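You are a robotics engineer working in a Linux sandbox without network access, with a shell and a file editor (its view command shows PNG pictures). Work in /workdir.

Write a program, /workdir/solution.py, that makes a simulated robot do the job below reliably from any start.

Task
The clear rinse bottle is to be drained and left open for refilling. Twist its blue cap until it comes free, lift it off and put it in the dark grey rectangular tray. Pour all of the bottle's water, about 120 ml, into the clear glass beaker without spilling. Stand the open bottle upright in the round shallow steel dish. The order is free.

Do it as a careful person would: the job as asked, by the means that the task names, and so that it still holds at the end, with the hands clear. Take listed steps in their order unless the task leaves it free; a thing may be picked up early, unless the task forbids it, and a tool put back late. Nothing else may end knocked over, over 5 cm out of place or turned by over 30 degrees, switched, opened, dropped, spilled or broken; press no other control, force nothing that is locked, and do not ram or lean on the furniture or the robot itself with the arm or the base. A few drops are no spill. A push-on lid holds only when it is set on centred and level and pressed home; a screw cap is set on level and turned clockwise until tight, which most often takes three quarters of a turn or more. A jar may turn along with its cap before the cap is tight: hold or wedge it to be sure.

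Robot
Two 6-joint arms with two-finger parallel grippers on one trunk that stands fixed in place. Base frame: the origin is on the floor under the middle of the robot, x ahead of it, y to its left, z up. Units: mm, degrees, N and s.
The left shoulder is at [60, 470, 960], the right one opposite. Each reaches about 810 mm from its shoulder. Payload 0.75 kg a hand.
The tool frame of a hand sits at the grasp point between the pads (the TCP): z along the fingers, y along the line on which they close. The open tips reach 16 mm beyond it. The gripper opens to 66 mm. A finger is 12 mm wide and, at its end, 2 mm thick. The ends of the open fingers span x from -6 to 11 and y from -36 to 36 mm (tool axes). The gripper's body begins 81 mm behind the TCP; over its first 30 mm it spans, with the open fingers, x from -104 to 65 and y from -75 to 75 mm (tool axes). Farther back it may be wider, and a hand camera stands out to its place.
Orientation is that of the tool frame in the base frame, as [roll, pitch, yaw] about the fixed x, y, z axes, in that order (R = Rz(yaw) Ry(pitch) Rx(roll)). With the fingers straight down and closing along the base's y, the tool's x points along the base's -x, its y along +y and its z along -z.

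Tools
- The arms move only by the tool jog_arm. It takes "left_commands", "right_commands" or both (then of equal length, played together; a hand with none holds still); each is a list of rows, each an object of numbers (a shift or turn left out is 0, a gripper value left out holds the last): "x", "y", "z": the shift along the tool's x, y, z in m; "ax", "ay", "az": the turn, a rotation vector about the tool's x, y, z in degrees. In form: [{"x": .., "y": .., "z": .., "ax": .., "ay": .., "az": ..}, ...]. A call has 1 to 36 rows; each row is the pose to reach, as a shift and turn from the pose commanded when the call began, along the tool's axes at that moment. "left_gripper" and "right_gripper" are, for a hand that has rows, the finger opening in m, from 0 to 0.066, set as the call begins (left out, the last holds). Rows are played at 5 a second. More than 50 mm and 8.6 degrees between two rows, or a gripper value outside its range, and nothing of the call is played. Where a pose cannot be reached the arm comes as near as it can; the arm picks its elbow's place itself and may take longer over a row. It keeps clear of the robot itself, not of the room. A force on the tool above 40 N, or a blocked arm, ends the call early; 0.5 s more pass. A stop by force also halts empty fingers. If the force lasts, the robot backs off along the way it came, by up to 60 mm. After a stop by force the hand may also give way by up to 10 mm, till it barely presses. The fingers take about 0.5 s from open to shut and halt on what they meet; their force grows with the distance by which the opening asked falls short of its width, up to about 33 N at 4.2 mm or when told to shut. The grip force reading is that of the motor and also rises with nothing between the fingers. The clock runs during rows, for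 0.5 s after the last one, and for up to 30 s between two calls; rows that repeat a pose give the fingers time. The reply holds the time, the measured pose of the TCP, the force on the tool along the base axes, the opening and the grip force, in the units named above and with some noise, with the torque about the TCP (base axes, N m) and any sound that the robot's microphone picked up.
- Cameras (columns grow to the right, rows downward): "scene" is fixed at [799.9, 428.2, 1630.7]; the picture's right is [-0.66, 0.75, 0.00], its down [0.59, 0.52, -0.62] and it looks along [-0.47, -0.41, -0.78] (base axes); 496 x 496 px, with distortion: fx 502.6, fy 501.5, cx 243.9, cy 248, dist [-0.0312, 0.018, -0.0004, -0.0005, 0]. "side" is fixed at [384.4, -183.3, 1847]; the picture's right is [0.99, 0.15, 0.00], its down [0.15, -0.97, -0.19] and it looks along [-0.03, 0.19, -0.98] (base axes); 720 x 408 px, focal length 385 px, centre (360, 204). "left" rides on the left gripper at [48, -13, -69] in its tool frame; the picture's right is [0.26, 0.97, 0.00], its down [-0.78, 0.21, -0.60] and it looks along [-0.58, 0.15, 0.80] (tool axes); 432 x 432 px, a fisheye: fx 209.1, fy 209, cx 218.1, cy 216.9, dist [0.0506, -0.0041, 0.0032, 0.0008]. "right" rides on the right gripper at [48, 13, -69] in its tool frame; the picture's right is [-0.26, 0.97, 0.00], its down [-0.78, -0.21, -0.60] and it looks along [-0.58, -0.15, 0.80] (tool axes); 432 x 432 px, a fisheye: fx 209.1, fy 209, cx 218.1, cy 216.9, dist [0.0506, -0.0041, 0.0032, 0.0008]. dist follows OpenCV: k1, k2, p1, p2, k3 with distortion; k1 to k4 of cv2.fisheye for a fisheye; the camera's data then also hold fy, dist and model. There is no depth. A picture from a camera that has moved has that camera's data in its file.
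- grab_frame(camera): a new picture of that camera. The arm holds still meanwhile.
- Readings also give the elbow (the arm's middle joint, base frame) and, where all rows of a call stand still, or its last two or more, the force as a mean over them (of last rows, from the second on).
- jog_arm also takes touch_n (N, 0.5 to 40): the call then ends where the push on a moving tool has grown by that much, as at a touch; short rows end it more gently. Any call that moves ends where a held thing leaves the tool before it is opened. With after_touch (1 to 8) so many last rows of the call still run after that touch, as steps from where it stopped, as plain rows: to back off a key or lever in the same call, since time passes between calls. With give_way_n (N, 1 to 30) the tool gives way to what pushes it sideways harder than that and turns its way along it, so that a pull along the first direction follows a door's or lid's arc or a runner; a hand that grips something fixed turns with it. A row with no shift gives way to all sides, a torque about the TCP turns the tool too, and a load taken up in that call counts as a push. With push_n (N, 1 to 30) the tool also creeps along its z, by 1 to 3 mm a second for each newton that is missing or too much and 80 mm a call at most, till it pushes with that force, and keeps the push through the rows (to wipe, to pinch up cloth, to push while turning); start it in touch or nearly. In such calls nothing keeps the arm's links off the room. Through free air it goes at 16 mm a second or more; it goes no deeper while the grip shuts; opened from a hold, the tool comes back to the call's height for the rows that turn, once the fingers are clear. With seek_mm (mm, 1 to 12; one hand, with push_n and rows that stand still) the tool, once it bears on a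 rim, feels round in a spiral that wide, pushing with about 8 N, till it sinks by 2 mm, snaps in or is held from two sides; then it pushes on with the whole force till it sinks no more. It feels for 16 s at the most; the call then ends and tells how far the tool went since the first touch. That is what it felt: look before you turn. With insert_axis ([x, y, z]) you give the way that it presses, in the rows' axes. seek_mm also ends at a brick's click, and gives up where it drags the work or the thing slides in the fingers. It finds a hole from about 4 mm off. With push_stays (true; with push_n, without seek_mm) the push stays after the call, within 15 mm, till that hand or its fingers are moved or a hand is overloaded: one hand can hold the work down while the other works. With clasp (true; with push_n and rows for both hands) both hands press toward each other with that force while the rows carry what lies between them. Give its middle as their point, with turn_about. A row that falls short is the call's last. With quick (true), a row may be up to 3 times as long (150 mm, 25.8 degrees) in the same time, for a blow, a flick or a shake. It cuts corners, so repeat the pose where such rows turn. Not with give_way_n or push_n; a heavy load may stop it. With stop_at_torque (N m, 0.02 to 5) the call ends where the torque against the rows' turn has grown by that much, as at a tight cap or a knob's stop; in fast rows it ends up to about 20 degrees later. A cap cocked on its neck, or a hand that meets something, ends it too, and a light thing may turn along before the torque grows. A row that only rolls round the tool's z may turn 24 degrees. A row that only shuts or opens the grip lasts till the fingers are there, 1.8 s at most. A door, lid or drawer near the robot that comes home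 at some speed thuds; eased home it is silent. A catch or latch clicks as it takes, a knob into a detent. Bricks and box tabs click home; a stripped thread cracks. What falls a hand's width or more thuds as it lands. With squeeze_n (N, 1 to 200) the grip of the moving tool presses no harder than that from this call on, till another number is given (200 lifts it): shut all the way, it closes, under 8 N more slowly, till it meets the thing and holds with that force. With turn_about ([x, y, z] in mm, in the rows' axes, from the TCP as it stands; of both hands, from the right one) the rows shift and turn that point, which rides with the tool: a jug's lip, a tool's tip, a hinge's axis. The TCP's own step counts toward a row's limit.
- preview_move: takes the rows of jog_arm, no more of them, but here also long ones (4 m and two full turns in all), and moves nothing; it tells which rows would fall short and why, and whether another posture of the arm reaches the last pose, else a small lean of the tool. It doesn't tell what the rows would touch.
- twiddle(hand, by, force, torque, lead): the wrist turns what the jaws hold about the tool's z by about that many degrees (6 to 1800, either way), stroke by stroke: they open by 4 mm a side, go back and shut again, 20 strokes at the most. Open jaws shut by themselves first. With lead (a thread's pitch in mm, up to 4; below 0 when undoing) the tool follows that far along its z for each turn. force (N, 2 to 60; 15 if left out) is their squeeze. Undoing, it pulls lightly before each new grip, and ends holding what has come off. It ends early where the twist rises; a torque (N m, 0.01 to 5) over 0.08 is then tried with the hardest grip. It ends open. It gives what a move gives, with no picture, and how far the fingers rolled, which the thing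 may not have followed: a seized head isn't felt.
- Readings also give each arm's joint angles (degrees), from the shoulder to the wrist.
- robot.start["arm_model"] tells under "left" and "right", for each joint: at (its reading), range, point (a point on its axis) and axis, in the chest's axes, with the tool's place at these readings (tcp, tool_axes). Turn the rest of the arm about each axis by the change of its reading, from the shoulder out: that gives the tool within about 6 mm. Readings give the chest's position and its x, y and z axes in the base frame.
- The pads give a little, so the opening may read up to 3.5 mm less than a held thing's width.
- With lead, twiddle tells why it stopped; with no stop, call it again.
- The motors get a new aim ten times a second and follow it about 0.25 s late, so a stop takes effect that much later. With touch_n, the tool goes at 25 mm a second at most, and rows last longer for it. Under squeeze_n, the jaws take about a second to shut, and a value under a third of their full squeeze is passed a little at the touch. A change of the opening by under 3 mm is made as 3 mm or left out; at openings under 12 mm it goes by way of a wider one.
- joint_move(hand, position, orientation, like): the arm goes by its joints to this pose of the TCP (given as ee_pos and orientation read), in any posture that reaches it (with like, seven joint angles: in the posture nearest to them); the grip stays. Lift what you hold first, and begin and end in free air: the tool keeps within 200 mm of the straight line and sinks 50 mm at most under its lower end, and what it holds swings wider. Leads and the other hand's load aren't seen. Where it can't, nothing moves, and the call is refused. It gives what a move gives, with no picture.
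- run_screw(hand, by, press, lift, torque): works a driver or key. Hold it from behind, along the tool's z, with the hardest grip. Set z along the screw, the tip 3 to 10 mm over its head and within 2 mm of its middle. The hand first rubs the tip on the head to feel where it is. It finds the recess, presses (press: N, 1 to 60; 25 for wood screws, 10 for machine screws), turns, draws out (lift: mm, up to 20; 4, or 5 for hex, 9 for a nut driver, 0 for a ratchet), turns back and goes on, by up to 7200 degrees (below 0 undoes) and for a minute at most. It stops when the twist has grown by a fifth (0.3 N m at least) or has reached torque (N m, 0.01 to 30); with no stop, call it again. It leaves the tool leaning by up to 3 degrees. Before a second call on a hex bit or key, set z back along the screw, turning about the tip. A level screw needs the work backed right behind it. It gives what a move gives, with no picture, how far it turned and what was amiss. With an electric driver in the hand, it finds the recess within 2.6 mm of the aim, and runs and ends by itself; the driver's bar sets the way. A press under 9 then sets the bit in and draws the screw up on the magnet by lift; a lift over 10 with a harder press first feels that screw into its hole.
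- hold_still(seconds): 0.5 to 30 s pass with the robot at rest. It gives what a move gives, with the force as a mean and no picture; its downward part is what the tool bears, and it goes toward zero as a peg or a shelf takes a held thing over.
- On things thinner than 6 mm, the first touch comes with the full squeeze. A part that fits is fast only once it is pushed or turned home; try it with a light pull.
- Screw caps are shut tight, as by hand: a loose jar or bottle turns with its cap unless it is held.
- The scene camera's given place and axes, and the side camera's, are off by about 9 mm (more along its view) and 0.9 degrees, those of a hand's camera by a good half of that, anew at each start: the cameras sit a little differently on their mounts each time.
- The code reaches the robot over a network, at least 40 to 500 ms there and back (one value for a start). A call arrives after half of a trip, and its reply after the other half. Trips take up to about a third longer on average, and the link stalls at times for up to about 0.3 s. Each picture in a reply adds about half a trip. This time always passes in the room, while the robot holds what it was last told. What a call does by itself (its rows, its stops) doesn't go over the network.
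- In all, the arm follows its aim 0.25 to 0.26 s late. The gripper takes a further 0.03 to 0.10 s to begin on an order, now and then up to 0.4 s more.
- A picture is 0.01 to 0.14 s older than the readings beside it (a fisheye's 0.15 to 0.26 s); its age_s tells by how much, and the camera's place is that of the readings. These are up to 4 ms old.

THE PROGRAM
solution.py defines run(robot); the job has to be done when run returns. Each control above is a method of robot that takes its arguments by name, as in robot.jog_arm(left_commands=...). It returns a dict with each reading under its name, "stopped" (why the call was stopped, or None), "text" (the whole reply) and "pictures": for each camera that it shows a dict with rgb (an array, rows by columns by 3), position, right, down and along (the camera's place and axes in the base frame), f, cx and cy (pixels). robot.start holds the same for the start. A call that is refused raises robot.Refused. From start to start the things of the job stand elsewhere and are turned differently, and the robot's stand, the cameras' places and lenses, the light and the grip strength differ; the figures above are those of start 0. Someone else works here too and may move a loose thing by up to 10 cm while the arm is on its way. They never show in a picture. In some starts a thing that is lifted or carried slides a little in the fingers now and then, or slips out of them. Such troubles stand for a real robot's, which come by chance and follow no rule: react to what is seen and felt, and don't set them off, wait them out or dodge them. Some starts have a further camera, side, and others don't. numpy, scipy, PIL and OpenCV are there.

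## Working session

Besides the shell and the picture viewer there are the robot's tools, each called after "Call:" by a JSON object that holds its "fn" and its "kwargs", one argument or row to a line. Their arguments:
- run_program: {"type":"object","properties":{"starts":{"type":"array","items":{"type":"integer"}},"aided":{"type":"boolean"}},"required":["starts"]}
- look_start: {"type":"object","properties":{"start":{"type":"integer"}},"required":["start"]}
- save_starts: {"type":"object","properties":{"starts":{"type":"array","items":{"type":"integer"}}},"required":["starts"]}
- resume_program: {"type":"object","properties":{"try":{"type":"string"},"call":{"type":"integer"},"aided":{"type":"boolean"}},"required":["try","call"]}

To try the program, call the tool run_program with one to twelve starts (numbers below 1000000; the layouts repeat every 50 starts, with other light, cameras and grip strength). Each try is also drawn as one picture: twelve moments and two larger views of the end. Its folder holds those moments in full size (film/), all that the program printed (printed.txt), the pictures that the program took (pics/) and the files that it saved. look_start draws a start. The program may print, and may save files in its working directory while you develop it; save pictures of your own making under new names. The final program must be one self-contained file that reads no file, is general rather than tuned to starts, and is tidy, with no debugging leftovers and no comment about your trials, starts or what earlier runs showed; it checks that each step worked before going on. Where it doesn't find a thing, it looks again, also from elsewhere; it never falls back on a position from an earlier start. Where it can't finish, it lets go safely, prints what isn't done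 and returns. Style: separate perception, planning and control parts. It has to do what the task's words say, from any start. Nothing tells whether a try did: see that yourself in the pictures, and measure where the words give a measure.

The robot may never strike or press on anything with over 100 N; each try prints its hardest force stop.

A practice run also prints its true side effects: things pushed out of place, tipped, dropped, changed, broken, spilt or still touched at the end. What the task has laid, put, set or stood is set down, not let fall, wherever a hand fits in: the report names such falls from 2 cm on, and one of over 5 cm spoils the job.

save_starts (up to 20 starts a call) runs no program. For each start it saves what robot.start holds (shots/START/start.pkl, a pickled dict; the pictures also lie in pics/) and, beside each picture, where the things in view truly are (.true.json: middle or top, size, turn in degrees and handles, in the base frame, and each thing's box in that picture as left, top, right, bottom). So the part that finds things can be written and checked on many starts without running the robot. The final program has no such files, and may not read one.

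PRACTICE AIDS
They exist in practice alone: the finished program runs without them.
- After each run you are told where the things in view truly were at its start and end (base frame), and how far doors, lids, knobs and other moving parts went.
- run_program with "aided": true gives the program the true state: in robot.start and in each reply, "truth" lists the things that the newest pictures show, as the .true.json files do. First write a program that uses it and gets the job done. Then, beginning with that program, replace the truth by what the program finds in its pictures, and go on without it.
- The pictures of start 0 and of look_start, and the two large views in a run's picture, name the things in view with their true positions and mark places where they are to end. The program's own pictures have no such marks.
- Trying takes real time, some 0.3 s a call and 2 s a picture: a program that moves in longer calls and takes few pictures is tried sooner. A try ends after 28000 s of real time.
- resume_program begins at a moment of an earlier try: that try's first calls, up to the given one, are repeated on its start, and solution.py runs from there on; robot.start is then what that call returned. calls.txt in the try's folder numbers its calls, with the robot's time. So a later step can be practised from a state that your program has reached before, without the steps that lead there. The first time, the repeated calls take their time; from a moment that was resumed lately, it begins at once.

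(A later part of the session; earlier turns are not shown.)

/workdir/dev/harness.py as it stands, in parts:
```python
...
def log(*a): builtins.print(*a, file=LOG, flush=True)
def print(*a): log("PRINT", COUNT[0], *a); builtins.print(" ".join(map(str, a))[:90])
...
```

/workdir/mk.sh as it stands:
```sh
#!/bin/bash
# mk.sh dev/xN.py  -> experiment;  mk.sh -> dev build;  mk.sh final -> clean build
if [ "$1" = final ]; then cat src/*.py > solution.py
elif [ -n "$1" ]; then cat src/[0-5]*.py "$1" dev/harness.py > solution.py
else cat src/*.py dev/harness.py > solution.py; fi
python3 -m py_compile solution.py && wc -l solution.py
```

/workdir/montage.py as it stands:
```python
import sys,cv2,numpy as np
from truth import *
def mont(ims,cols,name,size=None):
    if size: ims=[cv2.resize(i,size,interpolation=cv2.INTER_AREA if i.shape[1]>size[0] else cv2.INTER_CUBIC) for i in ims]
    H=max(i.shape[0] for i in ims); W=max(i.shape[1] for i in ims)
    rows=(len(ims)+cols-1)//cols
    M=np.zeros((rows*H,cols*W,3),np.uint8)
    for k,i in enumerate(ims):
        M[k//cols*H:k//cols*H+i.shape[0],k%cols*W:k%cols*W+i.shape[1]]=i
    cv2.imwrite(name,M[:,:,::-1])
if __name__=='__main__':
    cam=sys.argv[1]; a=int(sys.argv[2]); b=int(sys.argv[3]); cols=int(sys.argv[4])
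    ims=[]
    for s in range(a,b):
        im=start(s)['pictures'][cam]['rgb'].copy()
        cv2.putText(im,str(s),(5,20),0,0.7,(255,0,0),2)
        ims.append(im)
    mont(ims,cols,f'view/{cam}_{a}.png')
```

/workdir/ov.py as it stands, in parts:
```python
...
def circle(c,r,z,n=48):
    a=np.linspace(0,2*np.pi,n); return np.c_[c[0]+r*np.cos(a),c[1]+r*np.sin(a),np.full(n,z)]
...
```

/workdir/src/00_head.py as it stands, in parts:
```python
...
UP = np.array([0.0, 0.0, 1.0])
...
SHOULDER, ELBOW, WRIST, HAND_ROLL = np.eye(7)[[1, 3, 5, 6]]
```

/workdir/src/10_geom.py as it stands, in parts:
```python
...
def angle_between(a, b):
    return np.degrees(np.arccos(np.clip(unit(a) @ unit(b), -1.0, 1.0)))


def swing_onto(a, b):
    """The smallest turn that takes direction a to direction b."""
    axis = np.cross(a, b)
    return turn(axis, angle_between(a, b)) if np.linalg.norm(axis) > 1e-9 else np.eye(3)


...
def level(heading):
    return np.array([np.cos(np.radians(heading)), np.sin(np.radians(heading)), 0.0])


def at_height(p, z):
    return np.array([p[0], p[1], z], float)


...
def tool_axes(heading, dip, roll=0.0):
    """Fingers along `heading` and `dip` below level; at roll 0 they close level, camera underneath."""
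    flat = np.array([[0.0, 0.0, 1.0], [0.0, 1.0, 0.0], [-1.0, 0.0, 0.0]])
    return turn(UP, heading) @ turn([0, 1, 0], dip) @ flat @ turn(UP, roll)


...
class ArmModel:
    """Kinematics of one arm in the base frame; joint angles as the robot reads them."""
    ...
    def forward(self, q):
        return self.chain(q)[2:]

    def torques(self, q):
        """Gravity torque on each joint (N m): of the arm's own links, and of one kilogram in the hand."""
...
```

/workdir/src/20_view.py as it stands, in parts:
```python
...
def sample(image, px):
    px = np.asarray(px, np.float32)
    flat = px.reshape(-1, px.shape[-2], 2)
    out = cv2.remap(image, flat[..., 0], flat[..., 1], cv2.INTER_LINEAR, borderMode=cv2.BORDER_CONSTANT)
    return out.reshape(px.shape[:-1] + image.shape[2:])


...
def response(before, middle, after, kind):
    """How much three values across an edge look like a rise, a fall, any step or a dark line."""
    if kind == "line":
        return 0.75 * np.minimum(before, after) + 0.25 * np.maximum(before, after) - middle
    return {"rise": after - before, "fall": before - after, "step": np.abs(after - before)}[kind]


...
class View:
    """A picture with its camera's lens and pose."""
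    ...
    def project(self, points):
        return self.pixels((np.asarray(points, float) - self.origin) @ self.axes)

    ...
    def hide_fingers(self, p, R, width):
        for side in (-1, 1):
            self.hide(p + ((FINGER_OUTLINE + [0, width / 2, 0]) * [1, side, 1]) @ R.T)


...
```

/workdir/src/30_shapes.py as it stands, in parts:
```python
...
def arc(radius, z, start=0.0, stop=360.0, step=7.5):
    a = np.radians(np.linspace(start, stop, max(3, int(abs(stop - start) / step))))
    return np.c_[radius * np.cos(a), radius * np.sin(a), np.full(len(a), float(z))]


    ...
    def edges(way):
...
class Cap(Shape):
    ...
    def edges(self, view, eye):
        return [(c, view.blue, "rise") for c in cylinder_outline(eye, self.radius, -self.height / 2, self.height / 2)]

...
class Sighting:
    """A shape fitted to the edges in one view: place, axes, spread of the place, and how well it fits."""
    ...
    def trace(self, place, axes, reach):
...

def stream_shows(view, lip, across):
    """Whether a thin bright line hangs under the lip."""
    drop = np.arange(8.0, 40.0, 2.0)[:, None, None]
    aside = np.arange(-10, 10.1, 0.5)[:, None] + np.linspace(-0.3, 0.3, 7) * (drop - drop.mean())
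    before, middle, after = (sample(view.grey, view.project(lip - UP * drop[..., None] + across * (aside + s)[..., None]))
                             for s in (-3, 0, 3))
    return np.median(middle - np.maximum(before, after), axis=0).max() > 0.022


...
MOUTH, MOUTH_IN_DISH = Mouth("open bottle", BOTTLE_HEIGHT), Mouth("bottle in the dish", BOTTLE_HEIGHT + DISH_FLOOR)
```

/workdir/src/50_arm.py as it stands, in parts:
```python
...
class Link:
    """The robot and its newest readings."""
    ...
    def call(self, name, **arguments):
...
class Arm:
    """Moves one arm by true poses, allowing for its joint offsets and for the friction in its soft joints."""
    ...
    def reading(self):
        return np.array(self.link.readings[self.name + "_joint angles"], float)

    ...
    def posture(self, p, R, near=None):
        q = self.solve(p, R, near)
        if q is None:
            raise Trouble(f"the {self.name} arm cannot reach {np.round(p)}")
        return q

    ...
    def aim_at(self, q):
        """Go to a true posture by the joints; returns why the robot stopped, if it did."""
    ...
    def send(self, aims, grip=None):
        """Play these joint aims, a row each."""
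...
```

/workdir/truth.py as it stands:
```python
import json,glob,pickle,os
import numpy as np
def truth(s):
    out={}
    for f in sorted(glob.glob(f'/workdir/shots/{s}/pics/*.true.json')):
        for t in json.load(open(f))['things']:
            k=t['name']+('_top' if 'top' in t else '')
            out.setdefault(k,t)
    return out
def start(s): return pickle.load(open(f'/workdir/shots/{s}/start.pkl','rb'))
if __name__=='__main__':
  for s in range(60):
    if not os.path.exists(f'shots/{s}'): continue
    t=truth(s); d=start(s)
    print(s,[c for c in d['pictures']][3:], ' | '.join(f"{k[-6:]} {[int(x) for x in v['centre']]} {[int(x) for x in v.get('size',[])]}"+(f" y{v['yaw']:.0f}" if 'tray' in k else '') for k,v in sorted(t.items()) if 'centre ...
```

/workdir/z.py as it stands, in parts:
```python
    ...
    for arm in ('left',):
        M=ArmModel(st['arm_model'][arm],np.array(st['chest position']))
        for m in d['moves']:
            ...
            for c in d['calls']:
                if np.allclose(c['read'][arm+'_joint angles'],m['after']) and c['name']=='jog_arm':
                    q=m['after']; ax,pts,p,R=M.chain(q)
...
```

View /workdir/view/a.png

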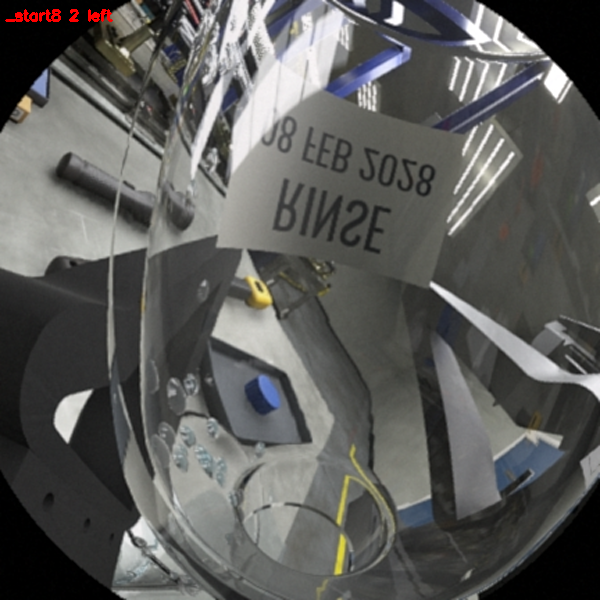

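```bash
cd /workdir; cat > dev/x20.py <<'EOF'
def run(robot):
    link = Link(robot); L = Arm(link, "left"); L.load = 0.08
    home = L.reading - SHOULDER * 1.0
    L.aim_at(L.joints)
    def back():
        for _ in range(3):
            try:
                L.aim_at(home - SHOULDER * 1.0) if abs(L.reading[3] - home[3]) > 4 else None
                L.trace([home], 15, 5); break
            except Trouble: log("stop on way back")
        link.call("hold_still", seconds=6)
    def lift(name, rows, pre, slope, total=8.0, wrist=0.0):
        back()
        q, a0 = L.reading, L.aim
        lag = L.lag(q)
        aims = [q - SHOULDER * lag[:, 1].mean() - ELBOW * (lag[1, 3] + pre) - WRIST * lag[:, 5].mean()] * 2 if pre is not None else []
        e = lag[:, 3].mean() if pre is None else lag[1, 3] + pre
        for t in np.linspace(0, 1, rows + 1)[1:]:
            aims.append(q - SHOULDER * (lag[1, 1] + total * t) - ELBOW * (e + slope * total * t) - WRIST * (lag[:, 5].mean() - wrist * t))
        try: L.send(aims); res = "ok"
        except Trouble as t: res = str(t)[17:35]
        log("LIFT", name, res, (L.reading - q)[[1, 3, 5]], "lag", (L.reading - aims[-1])[[1, 3]], "F", link.readings["left_contact_force"])
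    for rep in range(3):
        lift("plain slow", 14, None, 0)
        lift("plain fast", 4, None, 0)
        lift("pre slow", 14, 0.8, 0.2)
        lift("pre fast", 4, 0.8, 0.2)
        lift("pre slow wrist", 14, 0.8, 0.2, wrist=8)
        lift("big pre slow", 14, 1.5, 0.5)
        back(); q = L.reading
        log("LIFT joint_move", (L.aim_at(q - SHOULDER * 10) or "ok")[:30], (L.reading - q)[[1, 3, 5]])
        L.aim_at(L.joints)
EOF
./mk.sh dev/x20.py
```

```text
1186 solution.py
```

Call:
{"fn": "resume_program", "kwargs": {
  "try": "017_start8",
  "call": 139
}}

```text
start 8: the program ran to its end; ended at 549 s after 85 calls; force stops 21, the hardest at 40 N; side effects: water jug tipped; spilled 49 ml or g; beaker was pushed out of place; water jug is still touched; something was spilt; picture: runs/019_start8/film.png
truly, at the start (base frame, mm): lab bottle middle [505.0, 18.0, 848.0], turned 37.0 degrees; cap middle [505.0, 18.0, 909.0], turned 37.0 degrees; cap tray top [471.0, -419.0, 784.0], turned 66.0 degrees; lab beaker middle [471.0, -213.0, 827.0], turned -109.0 degrees; nut dish top [403.0, 192.0, 794.0], turned -166.0 degrees; steel parts dish middle [403.0, 192.0, 801.0], turned -166.0 degrees; cap tray middle [471.0, -419.0, 792.0], turned 66.0 degrees
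truly, at the end (base frame, mm): lab bottle middle [484.0, -110.0, 978.0], turned -138.0 degrees; cap middle [475.0, -420.0, 797.0], turned -4.0 degrees; cap tray top [471.0, -419.0, 784.0], turned 66.0 degrees; lab beaker middle [455.0, -158.0, 827.0], turned -104.0 degrees; nut dish top [403.0, 192.0, 794.0], turned -166.0 degrees; index card middle [660.0, -80.0, 781.0], turned -87.0 degrees; nut driver middle [630.0, -300.0, 795.0], turned -82.0 degrees; cap tray middle [471.0, -419.0, 792.0], turned 66.0 degrees; right bench drawer middle [479.0, -300.0, 673.0], slid to 0.0 (shut 0.0, open 340.0); torch middle [760.0, -300.0, 802.0], turned -96.0 degrees; rubber stamp middle [830.0, -140.0, 819.0], turned -90.0 degrees; steel parts dish middle [403.0, 192.0, 801.0], turned -166.0 degrees; felt wiping block middle [640.0, 190.0, 789.0], turned -80.0 degrees; marking paint tin middle [830.0, 70.0, 796.0], turned -90.0 degrees
truly, parts that move: right bench drawer slides from 0 (shut) to 340 (open) mm: 0 at the start, 0 to 0 on the way, 0 at the end
```

```bash
cd /workdir; grep -v "^#\|miss" runs/019_start8/log.txt | cut -c1-150
```

```text
LIFT plain slow stopped in row 4 ( [0. 0. 0.] lag [11.6  0.6] F [0.1, -1.9, -3.7]
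LIFT plain fast stopped in row 3 ( [0.  0.1 0. ] lag [11.6  0.7] F [-2.7, 2.6, -2.9]
LIFT pre slow stopped in row 9 ( [-0.1 -1.3  0. ] lag [11.5  2.2] F [1.6, -1.4, -2.9]
LIFT pre fast stopped in row 7 ( [ 0.  -1.9  0.1] lag [11.6  1.6] F [-2.2, 4.1, -3.0]
LIFT pre slow wrist stopped in row 10  [-0.1 -1.6  3.8] lag [11.5  1.9] F [-5.3, 6.3, -3.3]
LIFT big pre slow stopped in row 11  [ 0.  -3.4 -0.1] lag [11.6  3.2] F [-0.5, 1.4, -2.8]
LIFT joint_move stopped (left hand): the force [0. 0. 0.]
LIFT plain slow stopped in row 4 ( [-0.1  0.   0. ] lag [11.5  0.6] F [-5.3, 6.7, -2.2]
LIFT plain fast stopped in row 3 ( [0.  0.1 0. ] lag [11.6  0.7] F [-4.8, 7.5, -2.6]
LIFT pre slow stopped in row 11  [-0.1 -1.9  0.2] lag [11.5  1.6] F [-1.2, 0.3, -2.9]
LIFT pre fast stopped in row 7 ( [ 0.  -1.3 -0.2] lag [11.6  2.2] F [-1.7, 2.9, -3.0]
LIFT pre slow wrist stopped in row 10  [ 0.  -1.6  3.6] lag [11.6  1.9] F [-4.9, 5.7, -2.7]
LIFT big pre slow stopped in row 10  [-0.1 -3.1  0. ] lag [11.5  3.5] F [4.0, -6.4, -4.9]
LIFT joint_move stopped (left hand): the force [-0.1  0.1  0.1]
LIFT plain slow stopped in row 6 ( [-0.2 -0.1  0.2] lag [11.4  0.5] F [4.3, -6.9, -4.3]
LIFT plain fast stopped in row 3 ( [0. 0. 0.] lag [11.6  0.6] F [-4.4, 6.7, -2.4]
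LIFT pre slow stopped in row 10  [ 0.  -1.8  0.2] lag [11.6  1.7] F [-3.0, 4.3, -4.5]
LIFT pre fast stopped in row 7 ( [ 0.  -1.7  0.1] lag [11.6  1.8] F [-4.7, 6.5, -2.1]
LIFT pre slow wrist stopped in row 10  [-0.1 -1.5  3.8] lag [11.5  2. ] F [-4.4, 4.5, -3.6]
LIFT big pre slow stopped in row 11  [-0.1 -3.6  0. ] lag [11.5  3. ] F [-0.5, -1.5, -3.1]
LIFT joint_move stopped (left hand): the force [0.  0.2 0. ]
```

```bash
cd /workdir; grep "^#" runs/019_start8/log.txt | sed -n '1,30p' | sed 's/\[.stops so far[^]]*\]//' | cut -c1-260 | sed 's/ p\[[^]]*\]//; s/(the readings.*//'
```

```text
# 1 joint_move  309.0  l n0 q[57.3 62.9 0.0 52.8 12.3 -37.0 -146.9] F[0.7 -2.6 -3.0] w58.2 g28.1 
# 2 jog_arm  310.9  l n6 q[57.3 62.9 0.0 52.7 12.3 -36.9 -146.8] F[-4.5 6.7 -7.1] w58.2 g27.7 
# 3 hold_still  317.5  
# 4 jog_arm  318.9  l n14 q[57.3 62.7 0.0 52.5 12.4 -36.9 -146.6] F[0.1 -0.1 -1.2] w58.2 g27.5 NOTE ['stopped in row 4 (left hand): the force on the tool passed its limit at 40 N 
# 5 joint_move  319.8  l n0 q[57.3 62.7 0.0 52.5 12.3 -36.9 -146.3] F[0.1 -1.9 -3.7] w58.2 g27.4 
# 6 jog_arm  321.5  l n5 q[57.3 62.6 0.0 52.7 12.6 -37.0 -147.2] F[9.2 -15.2 -8.6] w58.2 g28.3 
# 7 hold_still  328.1  
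# 8 jog_arm  329.3  l n4 q[57.3 62.4 0.0 52.9 12.5 -37.1 -146.7] F[0.1 0.9 -0.4] w58.2 g28.0 NOTE ['stopped in row 3 (left hand): the force on the tool passed its limit at 40 N 
# 9 joint_move  330.2  l n0 q[57.3 62.4 0.0 52.9 12.5 -37.0 -146.7] F[-2.7 2.6 -2.9] w58.2 g28.0 
# 10 jog_arm  331.9  l n5 q[57.3 62.4 0.0 52.8 12.4 -37.0 -146.9] F[-5.6 5.5 -4.1] w58.2 g28.1 
# 11 hold_still  338.6  
# 12 jog_arm  340.9  l n16 q[57.3 62.2 0.0 51.3 12.4 -36.9 -146.5] F[-3.9 5.7 0.8] w58.2 g28.3 NOTE ['stopped in row 9 (left hand): the force on the tool passed its limit at 40 N 
# 13 joint_move  341.9  l n0 q[57.3 62.2 0.0 51.3 12.4 -36.9 -146.4] F[1.6 -1.4 -2.9] w58.2 g28.1 
# 14 jog_arm  343.6  l n5 q[57.3 62.2 0.0 52.8 12.7 -36.9 -147.4] F[-6.6 8.2 -3.6] w58.2 g27.8 
# 15 hold_still  350.3  
# 16 jog_arm  352.3  l n7 q[57.3 62.1 0.0 50.7 12.7 -36.8 -147.1] F[4.5 -7.2 -1.1] w58.2 g27.7 NOTE ['stopped in row 7 (left hand): the force on the tool passed its limit at 40 N 
# 17 joint_move  353.2  l n0 q[57.3 62.1 0.0 50.7 12.7 -36.8 -147.1] F[-2.2 4.1 -3.0] w58.2 g28.2 
# 18 jog_arm  355.1  l n6 q[57.3 62.0 0.0 53.0 12.5 -37.1 -147.0] F[-1.6 1.5 -5.1] w58.2 g28.3 
# 19 hold_still  361.8  
# 20 jog_arm  364.5  l n16 q[57.3 61.9 0.0 51.3 12.8 -33.2 -146.9] F[-0.1 -1.8 0.4] w58.2 g27.9 NOTE ['stopped in row 10 (left hand): the force on the tool passed its limit at 40 N 
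# 21 joint_move  365.4  l n0 q[57.3 61.9 0.0 51.3 12.8 -33.2 -146.9] F[-5.3 6.3 -3.3] w58.2 g27.9 
# 22 jog_arm  367.1  l n5 q[57.3 61.9 0.0 52.7 12.4 -36.8 -146.8] F[-5.5 7.7 -3.7] w58.2 g28.1 
# 23 hold_still  373.7  
# 24 jog_arm  376.5  l n16 q[57.3 61.8 0.0 49.3 12.6 -36.8 -146.6] F[-2.0 3.0 -0.9] w58.2 g28.1 NOTE ['stopped in row 11 (left hand): the force on the tool passed its limit at 40 N 
# 25 joint_move  377.4  l n0 q[57.3 61.9 0.0 49.2 12.6 -36.8 -146.6] F[-0.5 1.4 -2.8] w58.2 g28.2 
# 26 jog_arm  379.5  l n7 q[57.3 61.8 0.0 52.5 12.5 -37.2 -147.1] F[-7.8 11.5 -1.7] w58.2 g27.8 
# 27 hold_still  386.2  
# 28 joint_move  387.4  l n0 q[57.3 61.8 0.0 52.4 12.6 -37.1 -146.9] F[-5.2 8.5 0.9] w58.2 g28.4 NOTE ['stopped (left hand): the force on the tool passed its limit at 40 N 
# 29 joint_move  388.3  l n0 q[57.3 61.8 0.0 52.4 12.6 -37.0 -146.9] F[3.6 -5.3 -3.5] w58.2 g27.9 
# 30 jog_arm  390.0  l n5 q[57.3 61.9 0.0 53.0 12.3 -37.1 -146.8] F[6.9 -11.4 -5.5] w58.2 g27.7 
```

```bash
cd /workdir; cat > dev/x20.py <<'EOF'
def run(robot):
    link = Link(robot); L = Arm(link, "left"); L.load = 0.2
    L.aim_at(L.joints)
    h = -38
    for r in (600, 630, 650, 670, 685, 700, 715, 730):
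        p = at_height(L.model.shoulder + level(h) * (r + 22), 1010)
        try: L.trace([L.posture(p, tool_axes(h, 12), L.joints)], 15, 4)
        except Trouble as t: log("stop on way", r)
        out = []
        for name, pre in (("pre", 0.5), ("plain", None)):
            try: L.trace([L.posture(at_height(p, 975), tool_axes(h, 12), L.joints)], 15, 4)
            except Trouble as t: log("stop on way down", r)
            link.call("hold_still", seconds=3)
            q = L.reading; lag = L.lag(q)
            e = lag[:, 3].mean() if pre is None else lag[1, 3] + pre
            aims = [q - SHOULDER * (lag[1, 1] + 3.5 * t) - ELBOW * e - WRIST * lag[:, 5].mean() for t in np.r_[np.linspace(0, 1, 8), 1, 1]]
            try: L.send(aims); res = "ok"
            except Trouble as t: res = "STOP"
            out += [name, res, (L.reading - q)[[1, 3]], "lag", round((L.reading - aims[-1])[1], 1), round(np.linalg.norm(link.readings["left_contact_force"]))]
            L.aim_at(L.joints)
        log("LIFT r", r, "q", q[[1, 3]], "bend", round(q[3] - 11.2), "own", round(L.model.torques(q)[0][1], 2), *out)
EOF
./mk.sh dev/x20.py; grep "STEP pour" runs/017_start{8,23,10,6}/log.txt
```

```text
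1175 solution.py
runs/017_start8/log.txt:STEP pour 102 215.8
runs/017_start8/log.txt:STEP pour 124 260.5
runs/017_start23/log.txt:STEP pour 89 221.3
runs/017_start23/log.txt:STEP pour 112 274.5
runs/017_start10/log.txt:STEP pour 87 215.6
runs/017_start6/log.txt:STEP pour 86 180.1
```

Call:
{"fn": "resume_program", "kwargs": {
  "try": "017_start8",
  "call": 124
}}

```text
start 8: the program ran to its end; ended at 440 s after 77 calls; force stops 4, the hardest at 40 N; side effects: beaker was pushed out of place; water jug is still touched; picture: runs/020_start8/film.png
truly, at the start (base frame, mm): lab bottle middle [505.0, 18.0, 848.0], turned 37.0 degrees; cap middle [505.0, 18.0, 909.0], turned 37.0 degrees; cap tray top [471.0, -419.0, 784.0], turned 66.0 degrees; lab beaker middle [471.0, -213.0, 827.0], turned -109.0 degrees; nut dish top [403.0, 192.0, 794.0], turned -166.0 degrees; steel parts dish middle [403.0, 192.0, 801.0], turned -166.0 degrees; cap tray middle [471.0, -419.0, 792.0], turned 66.0 degrees
truly, at the end (base frame, mm): lab bottle middle [624.0, 32.0, 970.0], turned 44.0 degrees; cap middle [475.0, -420.0, 797.0], turned -4.0 degrees; cap tray top [471.0, -419.0, 784.0], turned 66.0 degrees; lab beaker middle [455.0, -158.0, 827.0], turned -104.0 degrees; nut dish top [403.0, 192.0, 794.0], turned -166.0 degrees; index card middle [660.0, -80.0, 781.0], turned -87.0 degrees; felt wiping block middle [640.0, 190.0, 789.0], turned -80.0 degrees; marking paint tin middle [830.0, 70.0, 796.0], turned -90.0 degrees; rubber stamp middle [830.0, -140.0, 819.0], turned -90.0 degrees; paint dauber middle [930.0, 60.0, 825.0], turned -90.0 degrees; cap tray middle [471.0, -419.0, 792.0], turned 66.0 degrees; suspension bush middle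 [650.0, 310.0, 800.0], turned -90.0 degrees; steel parts dish middle [403.0, 192.0, 801.0], turned -166.0 degrees; nut driver middle [630.0, -300.0, 795.0], turned -82.0 degrees; scrap tin middle [930.0, 190.0, 815.0], turned -90.0 degrees; ink pad middle [940.0, -130.0, 788.0], turned 0.0 degrees
truly, parts that move: right bench drawer slides from 0 (shut) to 340 (open) mm: 0 at the start, 0 to 0 on the way, 0 at the end; left bench drawer slides from 0 (shut) to 340 (open) mm: 0 at the start, 0 to 0 on the way, 0 at the end; scan button slides from 0 (shut) to 3 (open) mm: -0 at the start, -0 to -0 on the way, -0 at the end
```

Call:
{"fn": "resume_program", "kwargs": {
  "try": "017_start23",
  "call": 112
}}

```text
start 23: the program ran to its end; ended at 475 s after 77 calls; force stops 4, the hardest at 40 N; side effects: water jug is still touched; picture: runs/021_start23/film.png
truly, at the start (base frame, mm): lab bottle middle [484.0, 0.0, 848.0], turned -16.0 degrees; cap middle [484.0, 0.0, 909.0], turned -16.0 degrees; cap tray top [416.0, -456.0, 784.0], turned -38.0 degrees; lab beaker middle [479.0, -165.0, 827.0], turned 5.0 degrees; nut dish top [457.0, 210.0, 794.0], turned -179.0 degrees; steel parts dish middle [457.0, 210.0, 801.0], turned -179.0 degrees; cap tray middle [416.0, -456.0, 792.0], turned -38.0 degrees
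truly, at the end (base frame, mm): lab bottle middle [618.0, 12.0, 964.0], turned -1.0 degrees; cap middle [419.0, -456.0, 797.0], turned -54.0 degrees; cap tray top [416.0, -456.0, 784.0], turned -38.0 degrees; lab beaker middle [470.0, -149.0, 827.0], turned 14.0 degrees; nut dish top [457.0, 210.0, 794.0], turned -179.0 degrees; index card middle [660.0, -80.0, 781.0], turned -87.0 degrees; felt wiping block middle [640.0, 190.0, 789.0], turned -80.0 degrees; marking paint tin middle [830.0, 70.0, 796.0], turned -90.0 degrees; rubber stamp middle [830.0, -140.0, 819.0], turned -90.0 degrees; cap tray middle [416.0, -456.0, 792.0], turned -38.0 degrees; paint dauber middle [930.0, 60.0, 825.0], turned -90.0 degrees; steel parts dish middle [457.0, 210.0, 801.0], turned -179.0 degrees; nut driver middle [630.0, -300.0, 795.0], turned -82.0 degrees; suspension bush middle [650.0, 310.0, 800.0], turned -90.0 degrees; torch middle [760.0, -300.0, 802.0], turned -96.0 degrees; ink pad middle [940.0, -130.0, 788.0], turned 0.0 degrees
truly, parts that move: right bench drawer slides from 0 (shut) to 340 (open) mm: 0 at the start, 0 to 0 on the way, 0 at the end; left bench drawer slides from 0 (shut) to 340 (open) mm: 0 at the start, 0 to 0 on the way, 0 at the end; scan button slides from 0 (shut) to 3 (open) mm: -0 at the start, -0 to -0 on the way, -0 at the end
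```

```bash
cd /workdir; grep -hv "^#\|miss" runs/02[01]_start*/log.txt | cut -c1-170
```

```text
LIFT r 600 q [ 26.9 100.5] bend 89 own 8.37 pre ok [-3.6 -0.8] lag 3.3 13 plain ok [-3.4 -0.1] lag 3.5 14
LIFT r 630 q [31.5 92.2] bend 81 own 8.96 pre ok [-3.5 -1.1] lag 3.6 14 plain ok [-3.4 -0.1] lag 3.7 15
LIFT r 650 q [34.7 86.4] bend 75 own 9.35 pre ok [-3.6 -0.9] lag 3.6 15 plain ok [-3.4 -0.1] lag 3.8 15
LIFT r 670 q [38. 80.] bend 69 own 9.74 pre ok [-3.5 -1.1] lag 3.8 14 plain ok [-3.6  0. ] lag 3.7 14
LIFT r 685 q [41.  74.7] bend 64 own 10.05 pre ok [-3.5 -0.9] lag 3.9 14 plain ok [-3.5  0. ] lag 3.9 16
LIFT r 700 q [43.7 69.1] bend 58 own 10.34 pre ok [-3.7 -1. ] lag 3.8 20 plain ok [-3.3 -0.2] lag 4.2 16
LIFT r 715 q [46.8 63.3] bend 52 own 10.62 pre STOP [-0.1 -0.9] lag 7.5 6 plain STOP [-0.1  0. ] lag 7.5 9
LIFT r 730 q [50.3 56.3] bend 45 own 10.92 pre STOP [ 0.  -0.9] lag 7.6 8 plain STOP [-0.1 -0.3] lag 7.5 6
LIFT r 600 q [ 27.  100.6] bend 89 own 8.37 pre ok [-3.5 -1.3] lag 3.4 16 plain ok [-3.3 -0.1] lag 3.6 14
LIFT r 630 q [31.6 92. ] bend 81 own 8.97 pre ok [-3.5 -1.2] lag 3.6 13 plain ok [-3.6 -0.3] lag 3.5 16
LIFT r 650 q [34.6 86.5] bend 75 own 9.34 pre ok [-3.6 -1.1] lag 3.6 15 plain ok [-3.6  0. ] lag 3.6 20
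LIFT r 670 q [38.2 80.2] bend 69 own 9.74 pre ok [-3.5 -1.1] lag 3.8 18 plain ok [-3.5 -0.1] lag 3.8 15
LIFT r 685 q [40.4 75.1] bend 64 own 10.01 pre ok [-3.5 -1. ] lag 3.9 15 plain ok [-3.8  0. ] lag 3.6 15
LIFT r 700 q [43.8 68.8] bend 58 own 10.35 pre ok [-3.3 -1.2] lag 4.2 13 plain ok [-3.4 -0.3] lag 4.1 14
LIFT r 715 q [46.9 62.9] bend 52 own 10.64 pre STOP [ 0.  -1.2] lag 7.6 12 plain STOP [-0.1 -0.1] lag 7.5 9
LIFT r 730 q [50.6 56.2] bend 45 own 10.94 pre STOP [ 0.  -1.2] lag 7.6 13 plain STOP [-0.1  0. ] lag 7.5 14
```

```bash
cd /workdir; cp -r src old/src_ctx5; python3 - <<'EOF'
import re
p='src/30_shapes.py'; s=open(p).read()
s=s.replace('''def stream_shows(''','''def find_mouth(view, place, axis):
    """The mouth of the held bottle, which may have slid by some centimetres from `place`."""
    axes, span = swing_onto(UP, axis), np.arange(-30, 30.1, 1.5)
    shifts = np.stack(np.meshgrid(span, span, [0.0]), -1).reshape(-1, 3)
    values = (sample(view.grey, view.project(place + (shifts[:, None] + arc(MOUTH.radius + more, 0)) @ axes.T))
              for more in (-3, 0, 3))
    score = np.clip(response(*values, "line") / 0.12, -1, 1).mean(1)
    sightings = []
    for _ in range(3):
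        shift = shifts[score.argmax()]
        sightings.append(Sighting(MOUTH, view, place + axes @ shift, axes, (4, 3, 2), lean=5.0))
        score[np.linalg.norm(shifts - shift, axis=1) < 5] = -1
    return max(sightings, key=lambda sighting: sighting.quality * sighting.shown)


def stream_shows(''')
open(p,'w').write(s)
EOF
cat > lib.py <<'EOF'
import glob,pickle,time,sys
for f in sorted(glob.glob('/workdir/src/[01234]*.py')): exec(compile(open(f).read(),f,'exec'))
from montage import mont
np.set_printoptions(precision=1,suppress=True,linewidth=200)
def rpy(r): return Rotation.from_euler('xyz',r,degrees=True).as_matrix()
def draw(im,s,col=(255,0,0),k=1):
    for c,_,_ in s.shape.edges(s.view,(s.view.origin-s.place)@s.axes):
        for p in (s.view.project(s.place+c@s.axes.T)+.5)*k-.5: cv2.circle(im,tuple(np.round(p*16).astype(int).clip(-9999,99999)),12,col,-1,cv2.LINE_AA,4)
def load(run): return pickle.load(open(glob.glob(f'/workdir/runs/{run}/shots.pkl')[0],'rb'))
def model(d,arm): return ArmModel(d['start']['arm_model'][arm],np.array(d['start']['chest position']))
def shotview(d,s):
    v=View(s['pic'])
    if 'origin' in s:
        v.origin,v.axes=s['origin'],s['axes']; c=s['cam']
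        v.hide_fingers(*model(d,c).forward(np.array(s['read'][c+'_joint angles'])+s['errors'][:7]),s['read'][c+'_width'])
    return v
def crop(v,point,sights,w=110,k=3,text=''):
    im=cv2.resize(v.rgb,None,fx=k,fy=k,interpolation=cv2.INTER_CUBIC).copy()
    for s,col in sights: draw(im,s,col,k)
    x,y=((v.project(point)-w/2).clip(0,np.array(v.rgb.shape[1::-1])-w)*k).astype(int); im=im[y:y+w*k,x:x+w*k].copy()
    cv2.putText(im,text,(3,14),0,0.45,(255,255,0),1); return im
EOF
cat > t_mouth.py <<'EOF'
from lib import *
ims=[]
for run in sys.argv[1:]:
    d=load(run); L=model(d,'left'); le=None
    for s in d['shots']:
        if s['cam']=='left' and 'errors' in s: le=s['errors']
        if s['step']=='pour' and s['cam']=='right':
            p,R=L.forward(np.array(s['read']['left_joint angles'])+le[:7])
            ax=tool_axes(0,12).T@UP; m=p+R@(np.array([0,0,-22.])+54*ax); a=R@ax
            if angle_between(a,UP)<45: continue
            v=shotview(d,s); t=time.time(); f=find_mouth(v,m,a); t=time.time()-t
            tm=np.array(s['truth']['lab bottle']['centre'])+68*a
            print(run,s['n'],'roll',round(angle_between(a,UP)),'face',round(angle_between(v.origin-m,a)),'q %.2f shown %.2f'%(f.quality,f.shown),'off(tool)',(f.place-m)@R,'true off',(tm-m)@R,'lean',round(angle_between(f.axes[:,2],a)),'%.2fs'%t)
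            ims.append(crop(v,m,[(f,(255,0,0))],w=90,text=f"{run[-7:]} {s['n']} q{f.quality:.2f}"))
mont(ims,5,'view/a.png')
EOF
python3 t_mouth.py 017_start8 017_start23 017_start7 017_start6 017_start10
```

```text
017_start8 128 roll 50 face 27 q 0.71 shown 1.00 off(tool) [ 11.6  -0.7 -24. ] true off [ 13.   -2.8 -17.3] lean 8 0.27s
017_start8 130 roll 60 face 4 q 0.90 shown 1.00 off(tool) [ 13.7  -2.8 -24.6] true off [ 11.7  -2.6 -17.7] lean 9 0.17s
017_start8 132 roll 65 face 5 q 0.90 shown 1.00 off(tool) [ 11.   -2.7 -24.9] true off [ 12.1  -2.4 -17.4] lean 12 0.14s
017_start8 135 roll 90 face 33 q 0.56 shown 1.00 off(tool) [-17.4  15.9 -29.5] true off [ 10.6  -2.7 -17.9] lean 10 0.19s
017_start8 139 roll 136 face 85 q 0.89 shown 1.00 off(tool) [ 3.7 20.7 15.5] true off [  9.8  -0.3 -17.3] lean 23 0.19s
017_start23 116 roll 50 face 29 q 0.94 shown 1.00 off(tool) [-3.3 -1.4 -7.3] true off [ 0.4 -3.1 -7.6] lean 4 0.16s
017_start23 118 roll 60 face 8 q 0.98 shown 1.00 off(tool) [-1.4  0.9 -6.8] true off [ 1.1 -2.3 -7.2] lean 11 0.16s
017_start23 120 roll 65 face 9 q 0.92 shown 1.00 off(tool) [ 1.8  0.3 -5.5] true off [ 1.  -1.2 -7.4] lean 3 0.16s
017_start23 123 roll 90 face 31 q 0.63 shown 1.00 off(tool) [-8.2  7.1 -8.3] true off [ 1.1 -0.3 -6.5] lean 12 0.17s
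017_start23 127 roll 136 face 84 q 0.43 shown 1.00 off(tool) [ 12.4  -4.1 -27.3] true off [  2.4   3.7 -12.5] lean 25 0.20s
017_start7 91 roll 50 face 36 q 0.74 shown 1.00 off(tool) [-17.5 -12.8 -18.8] true off [-2.9 -2.7 -0.7] lean 9 0.24s
017_start7 93 roll 61 face 13 q 0.85 shown 1.00 off(tool) [-13.4  -8.6 -18.4] true off [-3.2 -2.4 -1. ] lean 5 0.19s
017_start7 95 roll 66 face 11 q 0.85 shown 1.00 off(tool) [-12.7  -7.3 -18.8] true off [-3.4 -2.1 -1. ] lean 3 0.16s
017_start7 98 roll 90 face 35 q 0.79 shown 1.00 off(tool) [ -2.6  -5.7 -20.7] true off [-3.7 -1.2 -1.3] lean 3 0.13s
017_start7 102 roll 136 face 88 q 0.51 shown 1.00 off(tool) [  9.6 -26.2   0.7] true off [-4.4  1.  -0.5] lean 26 0.22s
017_start6 89 roll 50 face 29 q 0.94 shown 1.00 off(tool) [ 1.8 -2.2 -0.4] true off [ 6.4  2.1 -1.1] lean 2 0.16s
017_start6 91 roll 60 face 1 q 0.96 shown 1.00 off(tool) [ 4.  -2.6  0.7] true off [ 6.7  0.1 -0.9] lean 4 0.16s
017_start6 93 roll 65 face 5 q 0.85 shown 1.00 off(tool) [ 6.3 -3.3  1.2] true off [ 6.8 -0.  -1.5] lean 1 0.16s
017_start6 96 roll 90 face 33 q 0.79 shown 1.00 off(tool) [ 3.  -5.1  1. ] true off [ 5.3 -2.  -2.6] lean 1 0.18s
017_start6 100 roll 135 face 84 q 0.67 shown 1.00 off(tool) [  1.1 -33.6  -3.9] true off [ 0.6 -2.8 -3.9] lean 5 0.20s
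017_start10 91 roll 50 face 28 q 0.88 shown 1.00 off(tool) [-1.8 -0.9 -1.7] true off [-0.  -2.  -3.6] lean 3 0.15s
017_start10 93 roll 60 face 3 q 0.90 shown 1.00 off(tool) [-1.  -2.2 -1.5] true off [-2.2 -2.1 -3.5] lean 2 0.13s
017_start10 95 roll 66 face 6 q 0.78 shown 1.00 off(tool) [ 1.1 -1.2 -0.9] true off [-0.4 -2.  -3.3] lean 6 0.15s
017_start10 98 roll 91 face 32 q 0.59 shown 1.00 off(tool) [-15.    6.3  -5.4] true off [-1.9 -1.4 -3.4] lean 15 0.15s
017_start10 102 roll 135 face 83 q 0.60 shown 1.00 off(tool) [  3.9 -40.6  -5.5] true off [-1.6  1.7 -2.9] lean 5 0.22s
```

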